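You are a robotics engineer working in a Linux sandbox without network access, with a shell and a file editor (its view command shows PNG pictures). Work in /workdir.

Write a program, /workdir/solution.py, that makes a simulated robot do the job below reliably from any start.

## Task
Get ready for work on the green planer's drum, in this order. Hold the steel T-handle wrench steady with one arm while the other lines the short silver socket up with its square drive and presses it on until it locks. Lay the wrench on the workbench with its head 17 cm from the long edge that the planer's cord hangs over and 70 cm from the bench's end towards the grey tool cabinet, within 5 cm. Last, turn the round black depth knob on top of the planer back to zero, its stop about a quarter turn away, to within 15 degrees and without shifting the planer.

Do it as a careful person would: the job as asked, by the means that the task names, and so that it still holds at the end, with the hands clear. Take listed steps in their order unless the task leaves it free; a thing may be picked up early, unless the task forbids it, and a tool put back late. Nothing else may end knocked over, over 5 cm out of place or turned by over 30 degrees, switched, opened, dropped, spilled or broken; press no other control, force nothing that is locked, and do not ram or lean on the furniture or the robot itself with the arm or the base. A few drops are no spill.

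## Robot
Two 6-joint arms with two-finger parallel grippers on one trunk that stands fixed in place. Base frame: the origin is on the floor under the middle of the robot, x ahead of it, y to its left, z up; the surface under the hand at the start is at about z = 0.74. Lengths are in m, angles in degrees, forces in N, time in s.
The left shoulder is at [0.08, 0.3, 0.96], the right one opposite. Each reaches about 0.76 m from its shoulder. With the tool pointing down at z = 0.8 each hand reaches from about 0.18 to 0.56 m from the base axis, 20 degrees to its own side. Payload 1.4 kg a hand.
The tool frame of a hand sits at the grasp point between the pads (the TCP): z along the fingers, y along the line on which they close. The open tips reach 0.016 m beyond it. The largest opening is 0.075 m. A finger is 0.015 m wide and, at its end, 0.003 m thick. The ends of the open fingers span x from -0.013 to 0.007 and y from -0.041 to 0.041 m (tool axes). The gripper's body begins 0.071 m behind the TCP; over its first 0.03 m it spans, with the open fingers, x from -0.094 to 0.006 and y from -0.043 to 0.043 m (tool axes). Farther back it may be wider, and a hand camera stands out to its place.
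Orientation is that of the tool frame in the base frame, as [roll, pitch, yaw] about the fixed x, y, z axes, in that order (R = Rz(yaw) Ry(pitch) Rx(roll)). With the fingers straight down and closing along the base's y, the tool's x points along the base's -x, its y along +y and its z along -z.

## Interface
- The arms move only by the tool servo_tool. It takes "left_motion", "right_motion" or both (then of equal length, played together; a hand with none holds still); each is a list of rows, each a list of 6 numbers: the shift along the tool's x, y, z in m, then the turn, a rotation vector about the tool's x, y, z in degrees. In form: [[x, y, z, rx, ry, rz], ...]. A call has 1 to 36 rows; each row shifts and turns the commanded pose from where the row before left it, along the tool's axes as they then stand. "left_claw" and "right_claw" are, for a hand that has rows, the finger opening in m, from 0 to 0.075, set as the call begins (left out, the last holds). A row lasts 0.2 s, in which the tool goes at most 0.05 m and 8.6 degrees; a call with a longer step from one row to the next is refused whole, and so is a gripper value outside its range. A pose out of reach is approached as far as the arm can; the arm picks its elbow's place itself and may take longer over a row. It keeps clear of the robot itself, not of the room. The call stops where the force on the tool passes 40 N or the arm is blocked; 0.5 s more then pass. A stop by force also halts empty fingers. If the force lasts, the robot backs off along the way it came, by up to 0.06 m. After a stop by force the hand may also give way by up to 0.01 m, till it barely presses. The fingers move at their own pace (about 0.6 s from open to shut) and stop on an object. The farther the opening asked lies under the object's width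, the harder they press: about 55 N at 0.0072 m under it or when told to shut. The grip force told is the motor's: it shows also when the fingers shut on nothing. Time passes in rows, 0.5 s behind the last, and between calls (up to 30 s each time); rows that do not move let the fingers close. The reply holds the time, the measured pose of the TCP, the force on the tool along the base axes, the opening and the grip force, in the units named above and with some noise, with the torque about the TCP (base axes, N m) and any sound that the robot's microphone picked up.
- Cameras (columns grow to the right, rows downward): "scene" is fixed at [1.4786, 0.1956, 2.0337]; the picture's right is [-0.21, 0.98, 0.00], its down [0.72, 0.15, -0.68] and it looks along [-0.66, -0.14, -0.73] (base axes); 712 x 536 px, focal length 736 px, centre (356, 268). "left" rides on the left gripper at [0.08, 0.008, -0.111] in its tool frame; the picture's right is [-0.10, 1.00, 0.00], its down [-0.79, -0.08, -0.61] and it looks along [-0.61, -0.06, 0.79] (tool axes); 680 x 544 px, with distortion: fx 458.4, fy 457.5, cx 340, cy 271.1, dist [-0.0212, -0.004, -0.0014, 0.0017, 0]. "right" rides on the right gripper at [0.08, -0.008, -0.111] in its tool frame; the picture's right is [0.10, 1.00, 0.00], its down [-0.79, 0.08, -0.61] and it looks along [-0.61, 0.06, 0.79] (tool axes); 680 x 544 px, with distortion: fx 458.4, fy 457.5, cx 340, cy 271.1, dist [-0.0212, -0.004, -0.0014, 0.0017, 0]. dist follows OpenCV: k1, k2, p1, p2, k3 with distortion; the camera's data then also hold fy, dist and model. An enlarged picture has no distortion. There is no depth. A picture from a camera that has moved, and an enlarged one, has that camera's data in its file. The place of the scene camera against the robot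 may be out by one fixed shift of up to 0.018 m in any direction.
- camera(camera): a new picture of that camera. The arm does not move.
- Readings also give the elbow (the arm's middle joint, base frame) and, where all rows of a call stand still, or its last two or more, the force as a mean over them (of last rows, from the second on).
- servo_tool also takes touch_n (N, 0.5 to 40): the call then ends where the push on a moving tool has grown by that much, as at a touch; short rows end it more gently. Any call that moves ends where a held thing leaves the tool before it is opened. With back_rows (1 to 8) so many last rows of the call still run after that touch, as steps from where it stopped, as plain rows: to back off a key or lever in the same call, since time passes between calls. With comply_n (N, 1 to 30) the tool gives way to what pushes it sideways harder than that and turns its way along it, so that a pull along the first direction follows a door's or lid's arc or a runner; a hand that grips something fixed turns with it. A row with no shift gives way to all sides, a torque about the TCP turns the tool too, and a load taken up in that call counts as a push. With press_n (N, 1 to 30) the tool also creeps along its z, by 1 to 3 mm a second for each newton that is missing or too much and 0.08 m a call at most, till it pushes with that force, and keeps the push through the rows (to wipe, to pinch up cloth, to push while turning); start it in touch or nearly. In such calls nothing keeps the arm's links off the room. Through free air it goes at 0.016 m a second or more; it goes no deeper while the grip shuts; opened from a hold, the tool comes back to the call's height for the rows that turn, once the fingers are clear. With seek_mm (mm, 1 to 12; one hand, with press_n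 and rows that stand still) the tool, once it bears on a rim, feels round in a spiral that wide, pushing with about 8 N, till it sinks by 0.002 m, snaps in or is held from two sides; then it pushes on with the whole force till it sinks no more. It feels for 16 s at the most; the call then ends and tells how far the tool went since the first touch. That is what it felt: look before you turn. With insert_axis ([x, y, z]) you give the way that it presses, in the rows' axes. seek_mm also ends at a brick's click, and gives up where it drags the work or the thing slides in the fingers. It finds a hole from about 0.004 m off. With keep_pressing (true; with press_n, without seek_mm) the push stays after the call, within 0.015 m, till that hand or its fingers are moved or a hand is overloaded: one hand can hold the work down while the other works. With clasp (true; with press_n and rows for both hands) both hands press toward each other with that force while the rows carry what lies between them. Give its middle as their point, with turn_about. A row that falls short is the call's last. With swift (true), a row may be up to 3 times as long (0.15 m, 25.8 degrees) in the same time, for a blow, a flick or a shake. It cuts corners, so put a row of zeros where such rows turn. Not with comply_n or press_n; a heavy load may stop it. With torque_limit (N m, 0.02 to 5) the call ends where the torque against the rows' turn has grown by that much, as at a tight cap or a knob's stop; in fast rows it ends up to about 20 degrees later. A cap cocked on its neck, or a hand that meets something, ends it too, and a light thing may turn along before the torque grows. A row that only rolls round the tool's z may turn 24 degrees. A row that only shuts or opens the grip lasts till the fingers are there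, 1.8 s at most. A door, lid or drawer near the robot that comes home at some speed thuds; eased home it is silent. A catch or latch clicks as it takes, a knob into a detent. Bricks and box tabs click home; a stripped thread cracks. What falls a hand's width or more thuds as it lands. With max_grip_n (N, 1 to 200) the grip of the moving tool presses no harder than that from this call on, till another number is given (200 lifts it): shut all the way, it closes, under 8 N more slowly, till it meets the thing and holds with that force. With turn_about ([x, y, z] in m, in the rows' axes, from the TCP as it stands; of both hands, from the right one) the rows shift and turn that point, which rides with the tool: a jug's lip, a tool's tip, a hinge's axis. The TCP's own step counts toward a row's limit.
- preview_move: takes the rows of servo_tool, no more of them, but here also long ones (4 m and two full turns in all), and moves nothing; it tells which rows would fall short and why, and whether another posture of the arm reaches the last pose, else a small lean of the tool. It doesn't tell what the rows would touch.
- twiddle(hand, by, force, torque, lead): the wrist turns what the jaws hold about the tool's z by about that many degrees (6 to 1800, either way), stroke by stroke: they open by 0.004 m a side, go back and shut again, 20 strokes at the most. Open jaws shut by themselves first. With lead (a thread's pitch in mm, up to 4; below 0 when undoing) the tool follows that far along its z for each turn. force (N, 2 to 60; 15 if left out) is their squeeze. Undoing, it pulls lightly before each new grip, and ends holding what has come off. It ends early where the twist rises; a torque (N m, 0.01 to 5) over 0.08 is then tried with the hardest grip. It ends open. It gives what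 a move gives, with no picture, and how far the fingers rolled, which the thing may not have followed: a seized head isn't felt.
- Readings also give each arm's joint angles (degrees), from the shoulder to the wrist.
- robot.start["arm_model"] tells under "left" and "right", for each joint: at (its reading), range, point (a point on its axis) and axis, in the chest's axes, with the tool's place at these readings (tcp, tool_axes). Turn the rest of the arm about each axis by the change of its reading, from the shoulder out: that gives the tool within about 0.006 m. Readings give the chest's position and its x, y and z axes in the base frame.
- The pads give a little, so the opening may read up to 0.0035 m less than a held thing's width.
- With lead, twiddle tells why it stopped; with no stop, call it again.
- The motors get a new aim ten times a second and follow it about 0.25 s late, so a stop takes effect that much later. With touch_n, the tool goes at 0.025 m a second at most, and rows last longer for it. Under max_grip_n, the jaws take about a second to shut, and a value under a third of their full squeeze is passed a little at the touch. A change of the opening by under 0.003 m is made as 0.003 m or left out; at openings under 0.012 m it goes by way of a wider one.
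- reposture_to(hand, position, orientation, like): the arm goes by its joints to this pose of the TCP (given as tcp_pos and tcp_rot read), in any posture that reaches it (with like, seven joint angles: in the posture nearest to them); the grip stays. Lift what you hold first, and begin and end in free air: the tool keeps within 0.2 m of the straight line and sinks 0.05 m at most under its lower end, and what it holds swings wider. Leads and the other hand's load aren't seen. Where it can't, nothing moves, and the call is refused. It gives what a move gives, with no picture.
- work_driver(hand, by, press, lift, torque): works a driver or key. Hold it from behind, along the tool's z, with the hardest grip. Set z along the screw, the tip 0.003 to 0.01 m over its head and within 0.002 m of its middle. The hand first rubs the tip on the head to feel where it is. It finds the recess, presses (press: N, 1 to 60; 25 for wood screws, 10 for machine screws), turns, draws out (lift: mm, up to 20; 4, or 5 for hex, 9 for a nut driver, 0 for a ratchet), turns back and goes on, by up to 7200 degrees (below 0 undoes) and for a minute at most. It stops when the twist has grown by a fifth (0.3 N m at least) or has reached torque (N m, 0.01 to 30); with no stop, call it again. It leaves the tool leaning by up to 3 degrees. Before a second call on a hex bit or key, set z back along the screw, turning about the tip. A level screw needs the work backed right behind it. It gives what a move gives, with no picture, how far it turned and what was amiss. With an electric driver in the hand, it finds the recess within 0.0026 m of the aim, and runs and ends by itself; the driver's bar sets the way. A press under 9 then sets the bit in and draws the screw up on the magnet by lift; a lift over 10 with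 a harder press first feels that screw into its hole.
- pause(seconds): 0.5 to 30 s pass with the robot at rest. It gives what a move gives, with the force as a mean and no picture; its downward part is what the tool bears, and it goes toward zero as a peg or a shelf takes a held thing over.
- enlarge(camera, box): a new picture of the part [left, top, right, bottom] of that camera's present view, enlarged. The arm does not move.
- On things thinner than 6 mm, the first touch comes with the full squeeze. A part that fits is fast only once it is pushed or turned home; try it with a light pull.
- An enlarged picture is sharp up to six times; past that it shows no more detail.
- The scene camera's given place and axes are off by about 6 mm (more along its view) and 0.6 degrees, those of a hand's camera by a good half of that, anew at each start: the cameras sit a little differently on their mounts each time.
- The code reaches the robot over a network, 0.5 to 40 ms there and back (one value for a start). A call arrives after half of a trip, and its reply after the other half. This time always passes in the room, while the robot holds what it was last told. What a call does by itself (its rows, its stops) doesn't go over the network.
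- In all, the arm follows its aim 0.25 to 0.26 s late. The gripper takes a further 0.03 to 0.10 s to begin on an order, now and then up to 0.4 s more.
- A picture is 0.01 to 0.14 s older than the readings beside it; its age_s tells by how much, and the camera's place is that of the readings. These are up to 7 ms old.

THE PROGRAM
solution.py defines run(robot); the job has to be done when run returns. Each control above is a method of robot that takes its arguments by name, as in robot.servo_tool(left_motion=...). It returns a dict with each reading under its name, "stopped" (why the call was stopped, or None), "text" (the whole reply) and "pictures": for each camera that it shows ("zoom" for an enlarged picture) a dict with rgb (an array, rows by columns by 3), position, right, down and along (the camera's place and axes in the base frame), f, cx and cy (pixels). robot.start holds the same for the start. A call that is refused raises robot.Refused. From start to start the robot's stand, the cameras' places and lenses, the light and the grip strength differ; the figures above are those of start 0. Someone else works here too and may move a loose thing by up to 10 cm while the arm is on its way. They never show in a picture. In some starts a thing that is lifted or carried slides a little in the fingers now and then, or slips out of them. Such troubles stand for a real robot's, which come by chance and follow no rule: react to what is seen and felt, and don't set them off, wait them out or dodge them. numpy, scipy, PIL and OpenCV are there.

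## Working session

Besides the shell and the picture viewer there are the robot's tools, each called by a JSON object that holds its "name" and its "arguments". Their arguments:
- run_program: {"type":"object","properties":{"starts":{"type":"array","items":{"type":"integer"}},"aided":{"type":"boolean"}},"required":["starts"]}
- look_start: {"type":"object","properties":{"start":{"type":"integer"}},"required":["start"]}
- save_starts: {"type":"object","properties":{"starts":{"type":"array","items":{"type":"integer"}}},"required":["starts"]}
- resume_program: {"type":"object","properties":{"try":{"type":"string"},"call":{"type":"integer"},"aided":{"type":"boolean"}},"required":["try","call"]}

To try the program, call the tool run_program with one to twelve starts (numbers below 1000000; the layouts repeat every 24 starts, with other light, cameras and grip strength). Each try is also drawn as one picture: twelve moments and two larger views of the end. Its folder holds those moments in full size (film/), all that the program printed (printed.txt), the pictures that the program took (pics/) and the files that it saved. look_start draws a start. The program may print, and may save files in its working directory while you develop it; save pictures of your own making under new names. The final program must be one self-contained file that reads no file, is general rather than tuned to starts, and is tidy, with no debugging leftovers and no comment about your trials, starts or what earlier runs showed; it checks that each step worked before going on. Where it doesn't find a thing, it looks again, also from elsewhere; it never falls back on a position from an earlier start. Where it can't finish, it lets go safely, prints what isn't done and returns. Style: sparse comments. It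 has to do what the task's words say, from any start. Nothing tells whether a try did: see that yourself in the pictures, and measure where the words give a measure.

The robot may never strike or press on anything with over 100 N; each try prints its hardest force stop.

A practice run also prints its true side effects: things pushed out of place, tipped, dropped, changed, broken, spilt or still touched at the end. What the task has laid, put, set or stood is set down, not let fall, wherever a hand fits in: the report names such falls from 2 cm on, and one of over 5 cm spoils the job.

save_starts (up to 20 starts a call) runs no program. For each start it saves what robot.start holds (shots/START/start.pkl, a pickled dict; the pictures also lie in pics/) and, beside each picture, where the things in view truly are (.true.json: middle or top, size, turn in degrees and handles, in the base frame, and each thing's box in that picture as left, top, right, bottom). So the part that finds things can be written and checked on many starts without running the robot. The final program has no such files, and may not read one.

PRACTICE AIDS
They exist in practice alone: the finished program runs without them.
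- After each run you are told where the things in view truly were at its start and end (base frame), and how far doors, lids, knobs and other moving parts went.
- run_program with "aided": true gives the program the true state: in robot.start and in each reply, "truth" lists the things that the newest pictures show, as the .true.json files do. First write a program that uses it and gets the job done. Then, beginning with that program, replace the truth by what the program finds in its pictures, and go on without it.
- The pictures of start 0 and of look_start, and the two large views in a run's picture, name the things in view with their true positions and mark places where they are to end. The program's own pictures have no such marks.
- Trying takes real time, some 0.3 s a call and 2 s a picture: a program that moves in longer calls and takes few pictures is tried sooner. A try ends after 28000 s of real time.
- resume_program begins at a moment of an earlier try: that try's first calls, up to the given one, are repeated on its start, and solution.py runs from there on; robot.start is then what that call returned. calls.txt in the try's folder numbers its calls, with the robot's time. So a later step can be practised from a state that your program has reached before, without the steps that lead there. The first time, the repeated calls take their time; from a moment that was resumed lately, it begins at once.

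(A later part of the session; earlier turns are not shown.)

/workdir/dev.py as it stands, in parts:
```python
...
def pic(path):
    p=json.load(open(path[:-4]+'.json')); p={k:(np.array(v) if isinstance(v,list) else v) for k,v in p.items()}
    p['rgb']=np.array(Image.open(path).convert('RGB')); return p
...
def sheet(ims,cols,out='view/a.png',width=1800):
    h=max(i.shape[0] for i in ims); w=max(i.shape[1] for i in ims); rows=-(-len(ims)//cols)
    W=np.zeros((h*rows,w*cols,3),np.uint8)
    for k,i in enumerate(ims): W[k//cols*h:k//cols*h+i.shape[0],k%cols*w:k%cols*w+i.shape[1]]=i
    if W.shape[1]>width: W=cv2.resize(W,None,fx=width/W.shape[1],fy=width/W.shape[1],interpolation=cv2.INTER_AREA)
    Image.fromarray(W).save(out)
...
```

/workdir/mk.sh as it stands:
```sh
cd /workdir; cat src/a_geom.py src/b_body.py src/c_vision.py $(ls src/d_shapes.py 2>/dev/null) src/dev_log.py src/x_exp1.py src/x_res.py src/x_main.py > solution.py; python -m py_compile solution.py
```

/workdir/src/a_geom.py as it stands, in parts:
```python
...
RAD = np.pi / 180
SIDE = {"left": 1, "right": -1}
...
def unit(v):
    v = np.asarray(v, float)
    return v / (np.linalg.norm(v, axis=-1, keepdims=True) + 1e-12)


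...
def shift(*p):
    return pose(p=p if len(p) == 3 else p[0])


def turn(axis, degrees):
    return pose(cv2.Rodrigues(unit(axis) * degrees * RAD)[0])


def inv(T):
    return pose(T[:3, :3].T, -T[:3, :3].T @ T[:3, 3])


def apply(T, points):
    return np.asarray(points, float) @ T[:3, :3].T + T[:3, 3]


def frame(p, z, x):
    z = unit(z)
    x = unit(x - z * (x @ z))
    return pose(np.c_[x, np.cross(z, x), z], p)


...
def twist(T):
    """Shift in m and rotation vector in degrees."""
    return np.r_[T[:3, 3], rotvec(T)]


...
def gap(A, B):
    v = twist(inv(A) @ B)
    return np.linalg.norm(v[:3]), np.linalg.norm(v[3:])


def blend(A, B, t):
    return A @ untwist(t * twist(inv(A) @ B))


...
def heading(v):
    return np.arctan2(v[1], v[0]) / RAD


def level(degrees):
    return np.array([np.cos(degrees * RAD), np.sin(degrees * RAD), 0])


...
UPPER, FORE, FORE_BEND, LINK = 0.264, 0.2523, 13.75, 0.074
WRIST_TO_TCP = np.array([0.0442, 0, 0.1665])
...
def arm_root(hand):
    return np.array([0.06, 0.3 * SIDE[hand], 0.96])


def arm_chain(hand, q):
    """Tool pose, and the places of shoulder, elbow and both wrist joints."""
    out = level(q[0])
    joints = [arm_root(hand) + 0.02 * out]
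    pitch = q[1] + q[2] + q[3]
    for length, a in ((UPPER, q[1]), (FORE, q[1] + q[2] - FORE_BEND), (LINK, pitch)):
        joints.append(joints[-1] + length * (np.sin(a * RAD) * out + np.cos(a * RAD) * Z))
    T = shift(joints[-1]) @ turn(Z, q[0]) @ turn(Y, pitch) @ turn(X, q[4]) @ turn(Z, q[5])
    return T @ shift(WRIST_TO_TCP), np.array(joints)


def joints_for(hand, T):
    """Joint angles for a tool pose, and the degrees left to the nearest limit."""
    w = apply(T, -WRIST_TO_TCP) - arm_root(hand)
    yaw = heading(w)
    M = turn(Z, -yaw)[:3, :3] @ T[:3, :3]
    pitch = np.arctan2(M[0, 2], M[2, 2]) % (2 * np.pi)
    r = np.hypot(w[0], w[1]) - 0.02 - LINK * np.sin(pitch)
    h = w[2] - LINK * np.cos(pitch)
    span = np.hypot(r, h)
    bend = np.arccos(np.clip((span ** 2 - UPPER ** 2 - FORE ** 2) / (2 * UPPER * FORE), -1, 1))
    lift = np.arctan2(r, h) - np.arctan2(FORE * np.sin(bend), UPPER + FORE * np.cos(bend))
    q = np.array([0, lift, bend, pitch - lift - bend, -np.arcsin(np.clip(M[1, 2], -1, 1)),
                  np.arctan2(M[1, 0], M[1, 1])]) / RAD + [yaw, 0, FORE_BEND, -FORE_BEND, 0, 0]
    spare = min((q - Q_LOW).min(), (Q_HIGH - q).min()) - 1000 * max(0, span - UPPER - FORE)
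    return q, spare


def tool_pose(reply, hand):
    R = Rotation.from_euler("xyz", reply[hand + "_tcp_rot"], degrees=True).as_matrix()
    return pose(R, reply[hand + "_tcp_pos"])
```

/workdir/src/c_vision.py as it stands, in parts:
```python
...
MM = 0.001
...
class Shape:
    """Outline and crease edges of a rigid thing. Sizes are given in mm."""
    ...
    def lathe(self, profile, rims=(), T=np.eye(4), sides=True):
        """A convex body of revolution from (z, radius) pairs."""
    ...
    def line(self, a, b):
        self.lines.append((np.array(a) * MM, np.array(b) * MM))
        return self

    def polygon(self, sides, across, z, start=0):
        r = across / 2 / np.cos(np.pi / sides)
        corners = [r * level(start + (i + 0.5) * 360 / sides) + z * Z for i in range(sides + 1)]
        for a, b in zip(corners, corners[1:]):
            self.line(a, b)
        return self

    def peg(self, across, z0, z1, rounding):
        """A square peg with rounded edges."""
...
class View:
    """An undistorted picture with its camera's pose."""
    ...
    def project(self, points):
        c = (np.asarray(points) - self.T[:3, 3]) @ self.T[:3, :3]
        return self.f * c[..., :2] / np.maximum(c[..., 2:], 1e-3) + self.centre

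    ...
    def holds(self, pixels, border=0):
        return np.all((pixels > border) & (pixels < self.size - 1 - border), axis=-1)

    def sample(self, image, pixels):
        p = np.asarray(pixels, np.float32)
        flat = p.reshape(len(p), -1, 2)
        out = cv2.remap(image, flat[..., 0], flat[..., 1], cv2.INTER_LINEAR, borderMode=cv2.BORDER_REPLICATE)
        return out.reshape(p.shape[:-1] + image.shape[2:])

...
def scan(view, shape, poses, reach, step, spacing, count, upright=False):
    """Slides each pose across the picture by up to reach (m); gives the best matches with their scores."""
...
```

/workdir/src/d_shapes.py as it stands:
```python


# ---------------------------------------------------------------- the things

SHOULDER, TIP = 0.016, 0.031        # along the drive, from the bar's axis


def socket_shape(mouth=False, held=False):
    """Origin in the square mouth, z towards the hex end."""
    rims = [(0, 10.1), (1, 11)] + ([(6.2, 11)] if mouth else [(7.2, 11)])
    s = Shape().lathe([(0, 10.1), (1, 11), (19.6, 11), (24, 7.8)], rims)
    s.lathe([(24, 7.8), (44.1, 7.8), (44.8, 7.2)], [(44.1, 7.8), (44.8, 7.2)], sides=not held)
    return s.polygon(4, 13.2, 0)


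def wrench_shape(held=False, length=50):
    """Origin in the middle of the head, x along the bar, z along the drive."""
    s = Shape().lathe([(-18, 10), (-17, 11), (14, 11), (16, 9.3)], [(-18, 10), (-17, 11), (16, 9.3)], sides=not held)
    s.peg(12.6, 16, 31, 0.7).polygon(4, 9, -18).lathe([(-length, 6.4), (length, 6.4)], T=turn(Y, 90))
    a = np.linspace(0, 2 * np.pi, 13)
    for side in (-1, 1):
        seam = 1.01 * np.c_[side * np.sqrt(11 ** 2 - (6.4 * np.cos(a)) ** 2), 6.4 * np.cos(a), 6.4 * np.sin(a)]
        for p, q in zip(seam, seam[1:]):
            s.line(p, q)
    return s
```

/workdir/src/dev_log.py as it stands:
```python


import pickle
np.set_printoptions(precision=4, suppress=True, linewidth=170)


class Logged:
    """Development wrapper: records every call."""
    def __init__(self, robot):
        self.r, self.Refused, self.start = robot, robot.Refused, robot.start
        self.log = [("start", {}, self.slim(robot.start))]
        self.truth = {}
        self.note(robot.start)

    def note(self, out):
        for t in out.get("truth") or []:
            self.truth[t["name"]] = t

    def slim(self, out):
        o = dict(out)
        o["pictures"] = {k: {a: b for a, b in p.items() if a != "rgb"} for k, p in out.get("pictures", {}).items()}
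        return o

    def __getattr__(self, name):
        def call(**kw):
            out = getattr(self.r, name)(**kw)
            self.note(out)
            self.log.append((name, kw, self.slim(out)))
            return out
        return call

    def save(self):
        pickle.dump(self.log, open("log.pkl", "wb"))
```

```bash
cd /workdir; export OMP_NUM_THREADS=1 OPENBLAS_NUM_THREADS=1; mkdir -p old; cp -r src old/src1; python - <<'E'
s=open('src/a_geom.py').read()
a=s.index('def arm_chain'); b=s.index('def joints_for')
s=s[:a]+'''def arm_chain(hand, q):
    """Tool pose, a point on each joint's axis, and the axes."""
    out, across = level(q[0]), level(q[0] + 90)
    points = [arm_root(hand), arm_root(hand) + 0.02 * out]
    pitch = q[1] + q[2] + q[3]
    for length, a in ((UPPER, q[1]), (FORE, q[1] + q[2] - FORE_BEND), (LINK, pitch)):
        points.append(points[-1] + length * (np.sin(a * RAD) * out + np.cos(a * RAD) * Z))
    wrist = shift(points[-1]) @ turn(Z, q[0]) @ turn(Y, pitch) @ turn(X, q[4])
    axes = [Z, across, across, across, wrist[:3, 0], wrist[:3, 2]]
    return wrist @ turn(Z, q[5]) @ shift(WRIST_TO_TCP), np.array(points + points[-1:]), np.array(axes)


'''+s[b:]
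open('src/a_geom.py','w').write(s)
E
cat > src/b_body.py <<'E'


# ---------------------------------------------------------------- moving

STIFFNESS = np.array([80, 80, 80, 20, 20, 10]) * RAD    # N m per degree
STICTION = np.array([0.25, 0.85, 0.55, 0.5, 0.3, 0.3])  # degrees by which a joint trails its aim
OPEN = 0.075


class Trouble(Exception):
    pass


def eased(n):
    t = np.arange(1, n + 1) / n
    return t * t * (3 - 2 * t)


def yielding(hand, q, force, point):
    """Degrees by which the joints' aims must lead so that a point of the tool exerts a force."""
    T, points, axes = arm_chain(hand, q)
    return (axes * np.cross(apply(T, point) - points, force)).sum(1) / STIFFNESS


class Body:
    """Both arms. The soft joints rest off their aims, so aims and wanted readings are kept apart."""

    def __init__(self, robot):
        self.robot, self.reply = robot, robot.start
        self.aim = {h: self.tool(h) for h in SIDE}
        self.want = dict(self.aim)
        self.trim = {h: np.zeros(6) for h in SIDE}
        self.load = {h: (0, np.zeros(3)) for h in SIDE}

    def tool(self, hand):
        return tool_pose(self.reply, hand)

    def joints(self, hand):
        return joints_for(hand, self.tool(hand))[0]

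    def width(self, hand):
        return self.reply[hand + "_grip_width"]

    def force(self, hand):
        return np.array(self.reply.get(hand + "_mean force", self.reply[hand + "_force"]))

    def aim_for(self, hand, T):
        q = joints_for(hand, T)[0]
        weight, point = self.load[hand]
        return q + self.trim[hand] + yielding(hand, q, weight * Z, point)

    def play(self, paths, **options):
        """Runs the hands through equally long lists of joint aims; False if that was cut short."""
        poses = {h: [self.aim[h]] + [arm_chain(h, q)[0] for q in path] for h, path in paths.items()}
        rows = {h: [] for h in paths}
        for i in range(len(next(iter(paths.values())))):
            n = 1 + int(max(np.max(np.divide(gap(p[i], p[i + 1]), (0.049, 8.5))) for p in poses.values()))
            for h, p in poses.items():
                parts = [blend(p[i], p[i + 1], k / n) for k in range(n + 1)]
                rows[h] += [twist(inv(a) @ b).tolist() for a, b in zip(parts, parts[1:])]
        for i in range(0, len(next(iter(rows.values()))), 36):
            self.reply = self.robot.servo_tool(**{h + "_motion": r[i:i + 36] for h, r in rows.items()}, **options)
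            if self.reply["stopped"]:
                print("Stopped:", self.reply["stopped"])
                for h in paths:
                    self.aim[h] = self.want[h] = self.tool(h)
                return False
        self.aim.update({h: p[-1] for h, p in poses.items()})
        return True
E
cat > src/x_main.py <<'E'


def main(robot):
    b = Body(robot)
    rng = np.random.default_rng(0)
    base = dict(right=slant((0.47, -0.3, 0.88), 0, 20), left=frame((0.47, 0.12, 0.98), level(-90) * 0.77 - Z * 0.64, Z))
    q0 = {h: b.joints(h) for h in SIDE}
    b.play({h: [q0[h] + t * (joints_for(h, base[h])[0] - q0[h]) for t in eased(20)] for h in SIDE})
    pat = lambda a, e, n: [np.sin(i * np.pi / 2) * (a + (e - a) * i / n) for i in range(1, n + 1)] + [0]
    V = dict(A=pat(2.6, 0, 16), B=pat(2.8, 1.0, 10), C=pat(3.6, 0.6, 12), D=[(-1) ** i * (4.5 - 0.35 * i) for i in range(9)] + [0], E=None)
    res = {k: [] for k in V}
    cur = dict(base)
    for k in range(5):
        for name, v in V.items():
            d = unit(rng.standard_normal(3)) * 0.015
            new = {h: shift(d) @ base[h] for h in SIDE}
            P = {}
            for h in SIDE:
                qs = [b.aim_for(h, blend(cur[h], new[h], t)) for t in eased(3 if v else 6)]
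                if v:
                    P[h] = qs + [qs[-1] + STICTION * a for a in v]
                else:
                    s = STICTION * np.sign(qs[-1] - qs[0])
                    P[h] = [q + s for q in qs] + [qs[-1] + s, qs[-1] + s * .5]
            b.play(P)
            cur = new
            res[name].append([np.r_[(b.tool(h) - new[h])[:3, 3] * 1e3, b.joints(h) - joints_for(h, new[h])[0]] for h in SIDE])
    np.set_printoptions(precision=2)
    for k, r in res.items():
        for i in range(2):
            print(k, i, 'mean', np.mean(r, 0)[i], 'sd', np.std(r, 0)[i])
E
cat > src/x_exp1.py <<'E'


def slant(p, az, phi):
    return shift(np.array(p)) @ turn(Z, az) @ turn(Y, 180 - phi)


def run(robot):
    robot = Logged(robot)
    try:
        main(robot)
    finally:
        robot.save()
E
echo 'cd /workdir; cat src/a_geom.py src/b_body.py src/dev_log.py src/x_exp1.py src/x_main.py > solution.py; python -m py_compile solution.py' > mk.sh; sh mk.sh
```

```text
(no output)
```

{"name": "run_program", "arguments": {"starts": [1,2]}}

```text
start 1: the program ran to its end; ended at 97 s after 26 calls; force stops 0; side effects: none; picture: runs/014_start1/film.png
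truly, at the start (base frame, m): sliding t-handle middle [0.543, -0.107, 0.781], turned -45.0 degrees; workbench middle top [0.55, 0.08, 0.74], turned -90.0 degrees; planer depth knob middle [0.631, 0.272, 0.814], turned to 90.0 degrees (shut 0.0, open 240.0); ten millimetre socket middle [0.47, -0.25, 0.762], turned -90.0 degrees; try square middle [0.381, 0.434, 0.744], turned 48.0 degrees; t-handle bar middle [0.543, -0.104, 0.788], slid to -0.0 (shut 0.115, open -0.111); planer front shoe middle [0.631, 0.278, 0.744], slid to 0.0007 (shut 0.0, open 0.002); electric planer middle [0.625, 0.409, 0.813], turned -90.0 degrees; steel parts dish middle [0.55, -0.1, 0.761], turned -90.0 degrees; wax tin lid middle [0.55, -0.6, 0.767], turned -90.0 degrees; wax tin middle [0.55, -0.6, 0.755], turned -90.0 degrees; clamp bolt middle [0.698, 0.099, 0.745], turned -64.0 degrees
truly, at the end (base frame, m): sliding t-handle middle [0.543, -0.107, 0.781], turned -45.0 degrees; workbench middle top [0.55, 0.08, 0.74], turned -90.0 degrees; planer depth knob middle [0.631, 0.272, 0.814], turned to 89.9 degrees (shut 0.0, open 240.0); ten millimetre socket middle [0.47, -0.25, 0.762], turned -90.0 degrees; t-handle bar middle [0.543, -0.104, 0.788], slid to -0.0 (shut 0.115, open -0.111); steel parts dish middle [0.55, -0.1, 0.761], turned -90.0 degrees; wax tin lid middle [0.55, -0.6, 0.767], turned -90.0 degrees; clamp bolt middle [0.698, 0.099, 0.745], turned -64.0 degrees; wax tin middle [0.55, -0.6, 0.755], turned -90.0 degrees; planer front shoe middle [0.631, 0.278, 0.744], slid to 0.0007 (shut 0.0, open 0.002); try square middle [0.382, 0.435, 0.744], turned 48.0 degrees; electric planer middle [0.625, 0.409, 0.813], turned -90.0 degrees
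truly, parts that move: planer depth knob turns from 0 (shut) to 240 (open) degrees: 90 at the start, 89.9 to 90 on the way, 89.9 at the end; t-handle bar slides from 115 (shut) to -111 (open) mm: -0 at the start, -0 to -0 on the way, -0 at the end; planer front shoe slides from 0 (shut) to 2 (open) mm: 0.7 at the start, 0.7 to 0.7 on the way, 0.7 at the end
A 0 mean [-0.61  0.53 -0.87  0.07  0.03  0.15  0.11  0.01  0.08] sd [0.48 0.26 0.35 0.05 0.07 0.19 0.17 0.11 0.15]
A 1 mean [-0.41  0.21 -0.47 -0.02  0.13 -0.11  0.2  -0.08  0.1 ] sd [0.37 0.21 0.98 0.05 0.09 0.14 0.21 0.12 0.04]
B 0 mean [-0.57  0.25 -0.9   0.03  0.12 -0.    0.25 -0.01  0.11] sd [0.48 0.31 0.84 0.04 0.13 0.14 0.14 0.05 0.15]
B 1 mean [-0.87  0.23 -1.06  0.02  0.12  0.03  0.13  0.04  0.23] sd [0.31 0.26 0.49 0.04 0.07 0.06 0.09 0.09 0.06]
C 0 mean [-0.89 -0.03 -1.21 -0.02  0.07  0.14  0.16 -0.03 -0.01] sd [0.57 0.49 0.83 0.07 0.22 0.22 0.21 0.13 0.14]
C 1 mean [ 0.45 -0.19 -0.27 -0.05  0.18 -0.21  0.11 -0.03  0.07] sd [0.55 0.44 0.81 0.04 0.07 0.15 0.17 0.05 0.05]
D 0 mean [-1.07 -0.17 -2.13 -0.03  0.26  0.07  0.28  0.01  0.14] sd [1.28 0.6  0.57 0.07 0.19 0.23 0.23 0.1  0.14]
D 1 mean [-2.39 -0.19 -2.09 -0.05  0.21  0.08  0.39  0.01  0.23] sd [0.69 0.42 0.48 0.07 0.09 0.15 0.08 0.05 0.06]
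E 0 mean [-0.33 -0.27 -0.93 -0.04  0.11  0.02  0.05 -0.04  0.03] sd [0.46 0.38 0.88 0.06 0.07 0.24 0.31 0.12 0.25]
E 1 mean [ 0.33 -0.43 -0.87 -0.09  0.2  -0.1  -0.02 -0.05  0.07] sd [0.83 0.29 0.99 0.02 0.18 0.22 0.18 0.08 0.09]

start 2: the program ran to its end; ended at 97 s after 26 calls; force stops 0; side effects: none; picture: runs/014_start2/film.png
truly, at the start (base frame, m): sliding t-handle middle [0.493, -0.107, 0.781], turned -45.0 degrees; workbench middle top [0.5, 0.08, 0.74], turned -90.0 degrees; planer depth knob middle [0.583, 0.272, 0.814], turned to 90.0 degrees (shut 0.0, open 240.0); ten millimetre socket middle [0.42, -0.25, 0.762], turned -90.0 degrees; try square middle [0.331, 0.434, 0.744], turned 48.0 degrees; planer front shoe middle [0.583, 0.278, 0.744], slid to 0.0007 (shut 0.0, open 0.002); t-handle bar middle [0.493, -0.104, 0.788], slid to -0.0 (shut 0.115, open -0.111); electric planer middle [0.575, 0.408, 0.813], turned -89.0 degrees; steel parts dish middle [0.5, -0.1, 0.761], turned -90.0 degrees; wax tin lid middle [0.5, -0.6, 0.767], turned -90.0 degrees; wax tin middle [0.5, -0.6, 0.755], turned -90.0 degrees; clamp bolt middle [0.648, 0.099, 0.745], turned -64.0 degrees
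truly, at the end (base frame, m): sliding t-handle middle [0.493, -0.107, 0.781], turned -45.0 degrees; workbench middle top [0.5, 0.08, 0.74], turned -90.0 degrees; planer depth knob middle [0.583, 0.272, 0.814], turned to 89.9 degrees (shut 0.0, open 240.0); ten millimetre socket middle [0.42, -0.25, 0.762], turned -90.0 degrees; t-handle bar middle [0.493, -0.104, 0.788], slid to -0.0 (shut 0.115, open -0.111); steel parts dish middle [0.5, -0.1, 0.761], turned -90.0 degrees; clamp bolt middle [0.648, 0.099, 0.745], turned -64.0 degrees; planer front shoe middle [0.583, 0.278, 0.744], slid to 0.0007 (shut 0.0, open 0.002); wax tin lid middle [0.5, -0.6, 0.767], turned -90.0 degrees; wax tin middle [0.5, -0.6, 0.755], turned -90.0 degrees; electric planer middle [0.575, 0.408, 0.813], turned -89.0 degrees; try square middle [0.332, 0.435, 0.744], turned 48.0 degrees; long nail middle [0.847, -0.18, 0.743], turned -90.0 degrees
truly, parts that move: planer depth knob turns from 0 (shut) to 240 (open) degrees: 90 at the start, 89.9 to 90 on the way, 89.9 at the end; planer front shoe slides from 0 (shut) to 2 (open) mm: 0.7 at the start, 0.7 to 0.7 on the way, 0.7 at the end; t-handle bar slides from 115 (shut) to -111 (open) mm: -0 at the start, -0 to -0 on the way, -0 at the end
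A 0 mean [-0.47 -0.51 -1.31 -0.09  0.12  0.04  0.05 -0.11 -0.05] sd [0.7  0.31 1.05 0.05 0.11 0.15 0.16 0.04 0.12]
A 1 mean [ 0.31 -0.71 -0.81 -0.11  0.23 -0.17  0.07 -0.05 -0.16] sd [0.89 0.29 1.48 0.02 0.23 0.19 0.13 0.04 0.12]
B 0 mean [-0.85 -0.35 -1.96 -0.07  0.18  0.09  0.14 -0.09  0.08] sd [0.9  0.51 1.6  0.06 0.08 0.32 0.18 0.1  0.19]
B 1 mean [-0.01 -1.03  0.08 -0.09  0.19 -0.34  0.39  0.11 -0.08] sd [1.41 1.16 0.2  0.16 0.25 0.36 0.16 0.05 0.22]
C 0 mean [-1.03 -0.41 -1.79 -0.08  0.09  0.19  0.08 -0.08 -0.  ] sd [0.87 0.98 0.64 0.13 0.33 0.38 0.42 0.07 0.39]
C 1 mean [ 0.21 -0.27 -0.49 -0.07  0.22 -0.24  0.19 -0.1  -0.05] sd [1.17 0.37 0.86 0.06 0.23 0.16 0.2  0.06 0.08]
D 0 mean [-1.21  0.39 -3.23  0.03  0.28  0.25  0.14 -0.04  0.21] sd [1.42 0.93 0.92 0.14 0.3  0.31 0.22 0.06 0.14]
D 1 mean [-1.27 -0.99 -2.35 -0.14  0.32  0.03  0.16 -0.01 -0.02] sd [0.62 1.03 1.43 0.13 0.11 0.25 0.28 0.11 0.19]
E 0 mean [ 0.03 -0.25 -1.67 -0.03  0.26 -0.03 -0.01  0.01  0.07] sd [0.43 0.38 0.8  0.06 0.16 0.27 0.3  0.11 0.15]
E 1 mean [ 0.03 -0.59 -1.11 -0.07  0.32 -0.25  0.21  0.03 -0.03] sd [1.28 0.39 0.66 0.1  0.2  0.35 0.15 0.19 0.18]
```

```bash
cd /workdir; export OMP_NUM_THREADS=1 OPENBLAS_NUM_THREADS=1; cat > src/d_shapes.py <<'E'


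# ---------------------------------------------------------------- the things

BENCH = 0.74
SEAT, TIP = 0.016, 0.031            # along the drive, from the bar's axis
BAR, DISH_RIM, DISH_HEIGHT, KNOB_HEIGHT = 0.125, 0.074, 0.042, 0.096


def socket_shape(mouth=False, held=False):
    """Origin in the square mouth, z towards the hex end."""
    s = Shape().lathe([(0, 9.85), (1, 10.78), (19.3, 10.78), (23.6, 7.68)],
                      [(0, 9.85), (1, 10.78), (6.03 if mouth else 7.13, 10.78)])
    s.lathe([(23.6, 7.68), (43.4, 7.68), (44, 7.06)], [(43.4, 7.68), (44, 7.06)], sides=not held)
    return s.polygon(4, 12.97, 0)


def wrench_shape(held=False, length=50):
    """Origin in the middle of the head, x along the bar, z along the drive."""
    s = Shape().lathe([(-17, 10), (-16, 11), (14, 11), (16, 9.3)], [(-17, 10), (-16, 11), (16, 9.3)], sides=not held)
    s.peg(12.6, 16, 31, 0.7).polygon(4, 9, -17).lathe([(-length, 6.4), (length, 6.4)], T=turn(Y, 90))
    a = np.linspace(0, 2 * np.pi, 13)
    for side in (-1, 1):
        seam = 1.01 * np.c_[side * np.sqrt(11 ** 2 - (6.4 * np.cos(a)) ** 2), 6.4 * np.cos(a), 6.4 * np.sin(a)]
        for p, q in zip(seam, seam[1:]):
            s.line(p, q)
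    return s


def bar_shape():
    ends = [(-BAR / MM, 6.4), (BAR / MM, 6.4)]
    return Shape().lathe(ends, ends, T=turn(Y, 90))


def dish_shape():
    """Origin in the middle of the rim."""
    s = Shape()
    s.rings += [(np.eye(4), 0, DISH_RIM), (np.eye(4), 0, DISH_RIM - 0.002)]
    return s


def knob_shape():
    """Origin in the middle of the top face."""
    s = Shape().lathe([(-22.2, 13.8), (-14.9, 23.6), (-1.9, 23.6), (0, 22.4)], [(0, 22.4), (-1.9, 23.6), (-14.9, 23.6)])
    s.lathe([(-34.8, 13.8), (-22.2, 13.8)], [(-34.8, 13.8)])
    return s.lathe([(-45.6, 21.1), (-37.6, 21.1), (-34.8, 13.8)], [(-37.6, 21.1), (-45.6, 21.1)])
E
cat > s1.py <<'E'
exec(open('dev.py').read())
cv2.setNumThreads(1)
def truth(n): return {t['name']:t for t in json.load(open(f'shots/{n}/pics/000_scene.true.json'))['things']}
def anchors(view,z,pitch):
    g=np.array([(x,y,z) for x in np.arange(0.2+pitch/2,0.8,pitch) for y in np.arange(-0.65+pitch/2,0.65,pitch)])
    return g[view.holds(view.project(g),-pitch/2*view.f/np.linalg.norm(g[0]-view.T[:3,3]))]
if __name__=='__main__':
  for n in range(32):
    v=View(pic(f'shots/{n}/pics/000_scene.png')); T=truth(n); t=time.time()
    c=scan(v,dish_shape(),[shift(p) for p in anchors(v,.782,.15)],0.085,1,4,3,True)
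    d=np.array(T['steel parts dish']['centre'])
    print(n,int(v.f),'dish',[(round(float(s),2),int(np.linalg.norm(U[:2,3]-d[:2])*1e3)) for s,U in c],round(time.time()-t,1),end=' ');t=time.time()
    c=scan(v,bar_shape(),[shift(p)@turn(Z,a) for p in anchors(v,.788,.3) for a in range(-90,90,3)],0.16,1,4,4,True)
    d=np.array(T['t-handle bar']['centre'])
    print('bar',[(round(float(s),2),int(np.linalg.norm(U[:2,3]-d[:2])*1e3),int(heading(U[:3,0]))) for s,U in c],round(time.time()-t,1))
E
python s1.py
```

```text
0 736 dish [(0.58, 5), (0.28, 10), (0.28, 836)] 0.2 bar [(0.4, 380, 0), (0.38, 6, -44), (0.38, 379, 0), (0.37, 24, -41)] 0.5
1 490 dish [(0.55, 29), (0.29, 488), (0.29, 62)] 0.1 bar [(0.49, 427, 47), (0.45, 436, 44), (0.45, 590, 56), (0.43, 448, 44)] 0.4
2 736 dish [(0.48, 21), (0.26, 442), (0.26, 50)] 0.1 bar [(0.42, 367, 0), (0.4, 20, -44), (0.39, 369, 0), (0.38, 381, -2)] 0.5
3 736 dish [(0.53, 9), (0.28, 779), (0.28, 682)] 0.1 bar [(0.44, 27, -44), (0.4, 24, -44), (0.39, 12, -44), (0.39, 392, 0)] 0.5
4 587 dish [(0.54, 20), (0.29, 428), (0.28, 335)] 0.1 bar [(0.44, 20, -44), (0.39, 303, -89), (0.38, 382, 2), (0.38, 29, -47)] 0.5
5 606 dish [(0.54, 24), (0.34, 34), (0.26, 551)] 0.1 bar [(0.49, 27, -44), (0.46, 38, -44), (0.44, 29, -44), (0.41, 39, -41)] 0.5
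6 736 dish [(0.52, 18), (0.25, 567), (0.24, 430)] 0.1 bar [(0.43, 20, -44), (0.41, 30, -44), (0.4, 24, -44), (0.4, 18, -44)] 0.4
7 614 dish [(0.48, 16), (0.32, 352), (0.3, 20)] 0.1 bar [(0.47, 24, -44), (0.44, 32, -44), (0.42, 16, -44), (0.39, 680, 68)] 0.5
8 635 dish [(0.55, 17), (0.32, 12), (0.31, 20)] 0.1 bar [(0.44, 4, -44), (0.43, 38, -41), (0.39, 63, -41), (0.39, 57, -41)] 0.5
9 736 dish [(0.49, 10), (0.3, 19), (0.28, 352)] 0.1 bar [(0.46, 25, -44), (0.46, 26, -44), (0.44, 14, -44), (0.42, 14, -44)] 0.5
10 611 dish [(0.43, 13), (0.26, 480), (0.26, 17)] 0.1 bar [(0.44, 403, 0), (0.43, 27, -41), (0.4, 14, -44), (0.39, 490, 2)] 0.5
11 660 dish [(0.38, 17), (0.33, 36), (0.33, 33)] 0.1 bar [(0.43, 379, 0), (0.42, 487, 47), (0.42, 382, 0), (0.41, 219, -89)] 0.6
12 602 dish [(0.52, 16), (0.25, 479), (0.24, 38)] 0.1 bar [(0.44, 24, -44), (0.42, 28, -44), (0.39, 17, -44), (0.38, 255, -86)] 0.5
13 598 dish [(0.42, 3), (0.27, 460), (0.25, 453)] 0.1 bar [(0.44, 19, -41), (0.4, 2, -44), (0.39, 21, -44), (0.37, 640, 53)] 0.5
14 736 dish [(0.4, 12), (0.28, 27), (0.28, 479)] 0.1 bar [(0.4, 33, -38), (0.36, 15, -41), (0.35, 15, -41), (0.35, 19, -44)] 0.5
15 598 dish [(0.5, 1), (0.27, 448), (0.24, 660)] 0.1 bar [(0.43, 367, -2), (0.41, 19, -47), (0.39, 394, 0), (0.39, 409, -2)] 0.5
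16 604 dish [(0.45, 17), (0.26, 470), (0.24, 470)] 0.1 bar [(0.47, 26, -44), (0.45, 27, -44), (0.41, 17, -44), (0.37, 380, 0)] 0.5
17 691 dish [(0.45, 19), (0.27, 20), (0.25, 24)] 0.1 bar [(0.42, 2, -41), (0.41, 40, -44), (0.4, 31, -41), (0.39, 387, 0)] 0.6
18 736 dish [(0.43, 17), (0.37, 668), (0.37, 676)] 0.1 bar [(0.43, 402, 0), (0.4, 285, -89), (0.4, 303, -89), (0.4, 321, -89)] 0.5
19 606 dish [(0.4, 22), (0.28, 699), (0.28, 19)] 0.1 bar [(0.42, 14, -41), (0.41, 360, 0), (0.4, 40, -41), (0.38, 362, 0)] 0.5
20 606 dish [(0.48, 10), (0.27, 478), (0.27, 524)] 0.1 bar [(0.47, 22, -44), (0.43, 22, -44), (0.42, 10, -44), (0.39, 376, 0)] 0.5
21 736 dish [(0.48, 26), (0.31, 691), (0.28, 59)] 0.1 bar [(0.4, 400, 0), (0.39, 403, 0), (0.39, 647, 59), (0.38, 642, 59)] 0.5
22 570 dish [(0.34, 10), (0.33, 671), (0.33, 661)] 0.2 bar [(0.43, 32, -41), (0.39, 18, -41), (0.37, 386, 0), (0.36, 15, -44)] 0.5
23 736 dish [(0.47, 18), (0.31, 609), (0.28, 652)] 0.2 bar [(0.41, 407, 0), (0.39, 410, -2), (0.39, 19, -44), (0.38, 418, -2)] 0.5
24 581 dish [(0.52, 25), (0.34, 446), (0.29, 585)] 0.1 bar [(0.48, 762, 62), (0.48, 743, 62), (0.47, 783, 62), (0.44, 41, -41)] 0.5
25 585 dish [(0.5, 9), (0.4, 711), (0.37, 701)] 0.1 bar [(0.44, 10, -44), (0.41, 21, -38), (0.41, 46, -41), (0.41, 390, -89)] 0.5
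26 661 dish [(0.42, 20), (0.36, 33), (0.31, 31)] 0.1 bar [(0.4, 9, -38), (0.4, 50, -44), (0.4, 496, 44), (0.39, 379, 0)] 0.7
27 736 dish [(0.51, 1), (0.29, 437), (0.25, 57)] 0.1 bar [(0.48, 21, -44), (0.47, 11, -44), (0.43, 4, -44), (0.43, 17, -44)] 0.5
28 629 dish [(0.46, 24), (0.31, 547), (0.31, 405)] 0.2 bar [(0.47, 722, 71), (0.46, 701, 71), (0.45, 655, 71), (0.43, 42, -44)] 0.5
29 590 dish [(0.46, 3), (0.26, 498), (0.25, 396)] 0.1 bar [(0.43, 22, -41), (0.39, 21, -41), (0.38, 377, 0), (0.36, 46, -47)] 0.5
30 481 dish [(0.52, 8), (0.27, 374), (0.26, 530)] 0.1 bar [(0.47, 472, 47), (0.41, 498, 47), (0.4, 10, -47), (0.4, 15, -41)] 0.4
31 736 dish [(0.51, 41), (0.28, 29), (0.25, 374)] 0.1 bar [(0.48, 60, -44), (0.45, 52, -44), (0.44, 27, -44), (0.43, 44, -44)] 0.5
```

```bash
cd /workdir; export OMP_NUM_THREADS=1 OPENBLAS_NUM_THREADS=1; cat > s2.py <<'E'
exec(open('s1.py').read().split("if __name__")[0])
ims=[]
for n in (0,1,4,7,10,11,13,17,18,22,25,26,28,30,31):
    v=View(pic(f'shots/{n}/pics/000_scene.png'))
    xs,ys=np.arange(-0.05,0.9,.003),np.arange(-1.0,0.9,.003)
    g=np.stack(np.broadcast_arrays(xs[:,None],ys[None],BENCH),-1); px=v.project(g)
    im=v.sample(v.rgb,px)*v.holds(px)[...,None]; im=im.astype(np.uint8)
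    cv2.putText(im,str(n),(4,30),0,1,(255,0,255),2); ims.append(im)
sheet(ims,3,width=2000)
E
python s2.py
```

```text
(no output)
```

View /workdir/view/a.png

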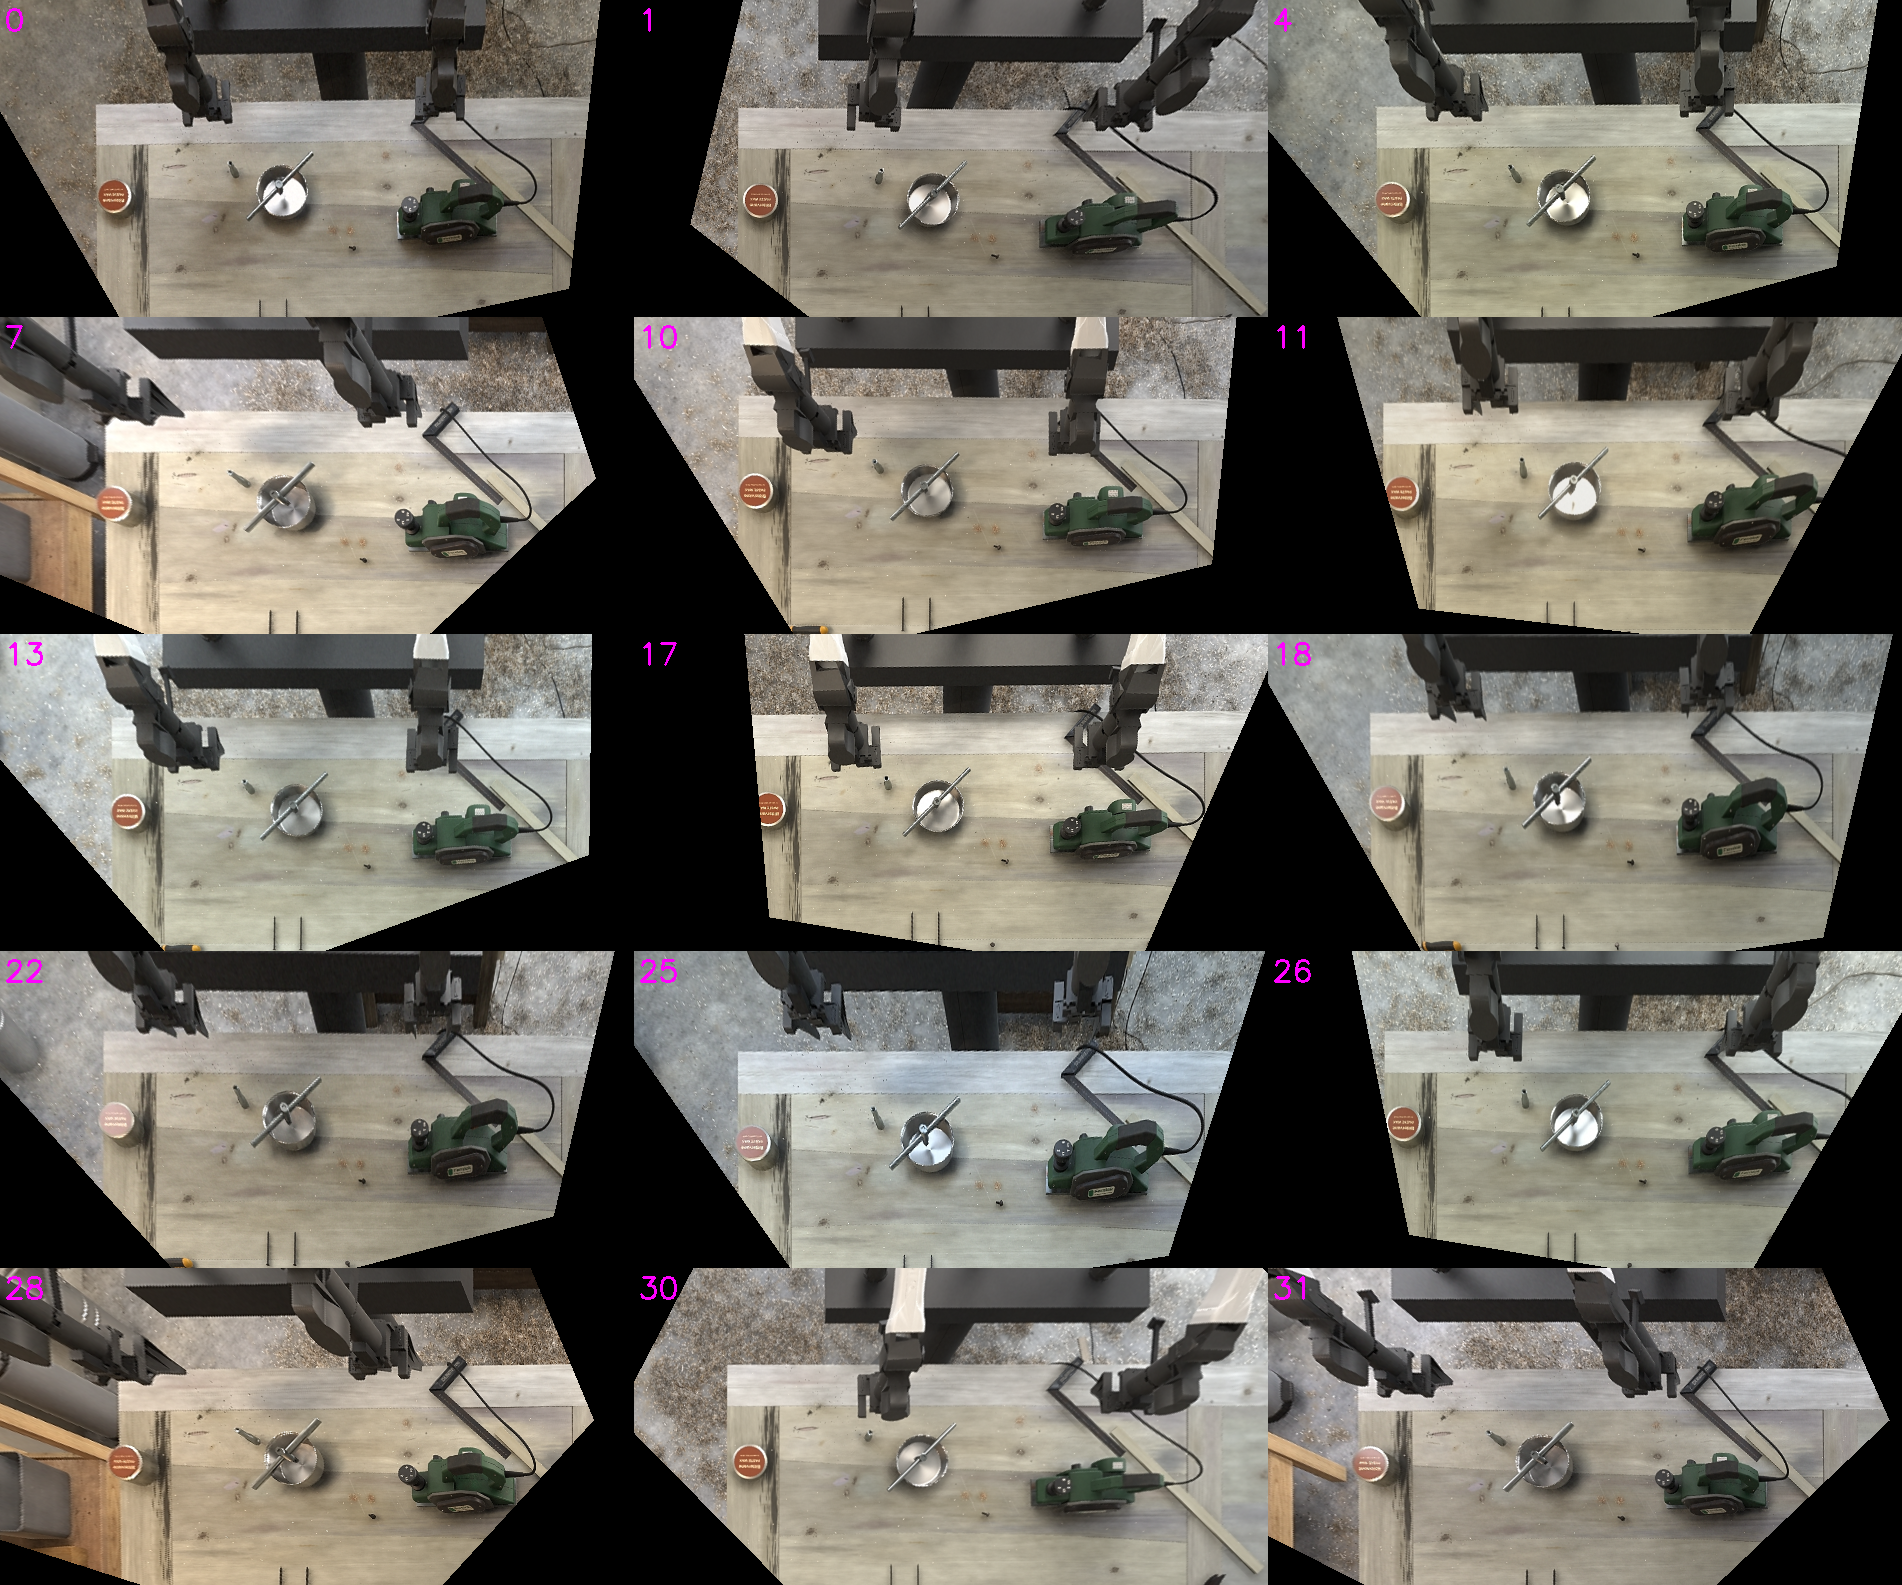

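{"name": "save_starts", "arguments": {"starts": [32,33,34,35,36,37,38,39,40,41,42,43,44,45,46,47,48,49,50,51]}}

```text
shots/32: start.pkl, pics/000_scene.true.json, pics/000_right.true.json, pics/000_left.true.json
shots/33: start.pkl, pics/000_scene.true.json, pics/000_right.true.json, pics/000_left.true.json
shots/34: start.pkl, pics/000_scene.true.json, pics/000_right.true.json, pics/000_left.true.json
shots/35: start.pkl, pics/000_scene.true.json, pics/000_right.true.json, pics/000_left.true.json
shots/36: start.pkl, pics/000_scene.true.json, pics/000_right.true.json, pics/000_left.true.json
shots/37: start.pkl, pics/000_scene.true.json, pics/000_right.true.json, pics/000_left.true.json
shots/38: start.pkl, pics/000_scene.true.json, pics/000_right.true.json, pics/000_left.true.json
shots/39: start.pkl, pics/000_scene.true.json, pics/000_right.true.json, pics/000_left.true.json
shots/40: start.pkl, pics/000_scene.true.json, pics/000_right.true.json, pics/000_left.true.json
shots/41: start.pkl, pics/000_scene.true.json, pics/000_right.true.json, pics/000_left.true.json
shots/42: start.pkl, pics/000_scene.true.json, pics/000_right.true.json, pics/000_left.true.json
shots/43: start.pkl, pics/000_scene.true.json, pics/000_right.true.json, pics/000_left.true.json
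shots/44: start.pkl, pics/000_scene.true.json, pics/000_right.true.json, pics/000_left.true.json
shots/45: start.pkl, pics/000_scene.true.json, pics/000_right.true.json, pics/000_left.true.json
shots/46: start.pkl, pics/000_scene.true.json, pics/000_right.true.json, pics/000_left.true.json
shots/47: start.pkl, pics/000_scene.true.json, pics/000_right.true.json, pics/000_left.true.json
shots/48: start.pkl, pics/000_scene.true.json, pics/000_right.true.json, pics/000_left.true.json
shots/49: start.pkl, pics/000_scene.true.json, pics/000_right.true.json, pics/000_left.true.json
shots/50: start.pkl, pics/000_scene.true.json, pics/000_right.true.json, pics/000_left.true.json
shots/51: start.pkl, pics/000_scene.true.json, pics/000_right.true.json, pics/000_left.true.json
```

{"name": "save_starts", "arguments": {"starts": [52,53,54,55,56,57,58,59,60,61,62,63,64,65,66,67,68,69,70,71]}}

```text
shots/52: start.pkl, pics/000_scene.true.json, pics/000_right.true.json, pics/000_left.true.json
shots/53: start.pkl, pics/000_scene.true.json, pics/000_right.true.json, pics/000_left.true.json
shots/54: start.pkl, pics/000_scene.true.json, pics/000_right.true.json, pics/000_left.true.json
shots/55: start.pkl, pics/000_scene.true.json, pics/000_right.true.json, pics/000_left.true.json
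shots/56: start.pkl, pics/000_scene.true.json, pics/000_right.true.json, pics/000_left.true.json
shots/57: start.pkl, pics/000_scene.true.json, pics/000_right.true.json, pics/000_left.true.json
shots/58: start.pkl, pics/000_scene.true.json, pics/000_right.true.json, pics/000_left.true.json
shots/59: start.pkl, pics/000_scene.true.json, pics/000_right.true.json, pics/000_left.true.json
shots/60: start.pkl, pics/000_scene.true.json, pics/000_right.true.json, pics/000_left.true.json
shots/61: start.pkl, pics/000_scene.true.json, pics/000_right.true.json, pics/000_left.true.json
shots/62: start.pkl, pics/000_scene.true.json, pics/000_right.true.json, pics/000_left.true.json
shots/63: start.pkl, pics/000_scene.true.json, pics/000_right.true.json, pics/000_left.true.json
shots/64: start.pkl, pics/000_scene.true.json, pics/000_right.true.json, pics/000_left.true.json
shots/65: start.pkl, pics/000_scene.true.json, pics/000_right.true.json, pics/000_left.true.json
shots/66: start.pkl, pics/000_scene.true.json, pics/000_right.true.json, pics/000_left.true.json
shots/67: start.pkl, pics/000_scene.true.json, pics/000_right.true.json, pics/000_left.true.json
shots/68: start.pkl, pics/000_scene.true.json, pics/000_right.true.json, pics/000_left.true.json
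shots/69: start.pkl, pics/000_scene.true.json, pics/000_right.true.json, pics/000_left.true.json
shots/70: start.pkl, pics/000_scene.true.json, pics/000_right.true.json, pics/000_left.true.json
shots/71: start.pkl, pics/000_scene.true.json, pics/000_right.true.json, pics/000_left.true.json
```

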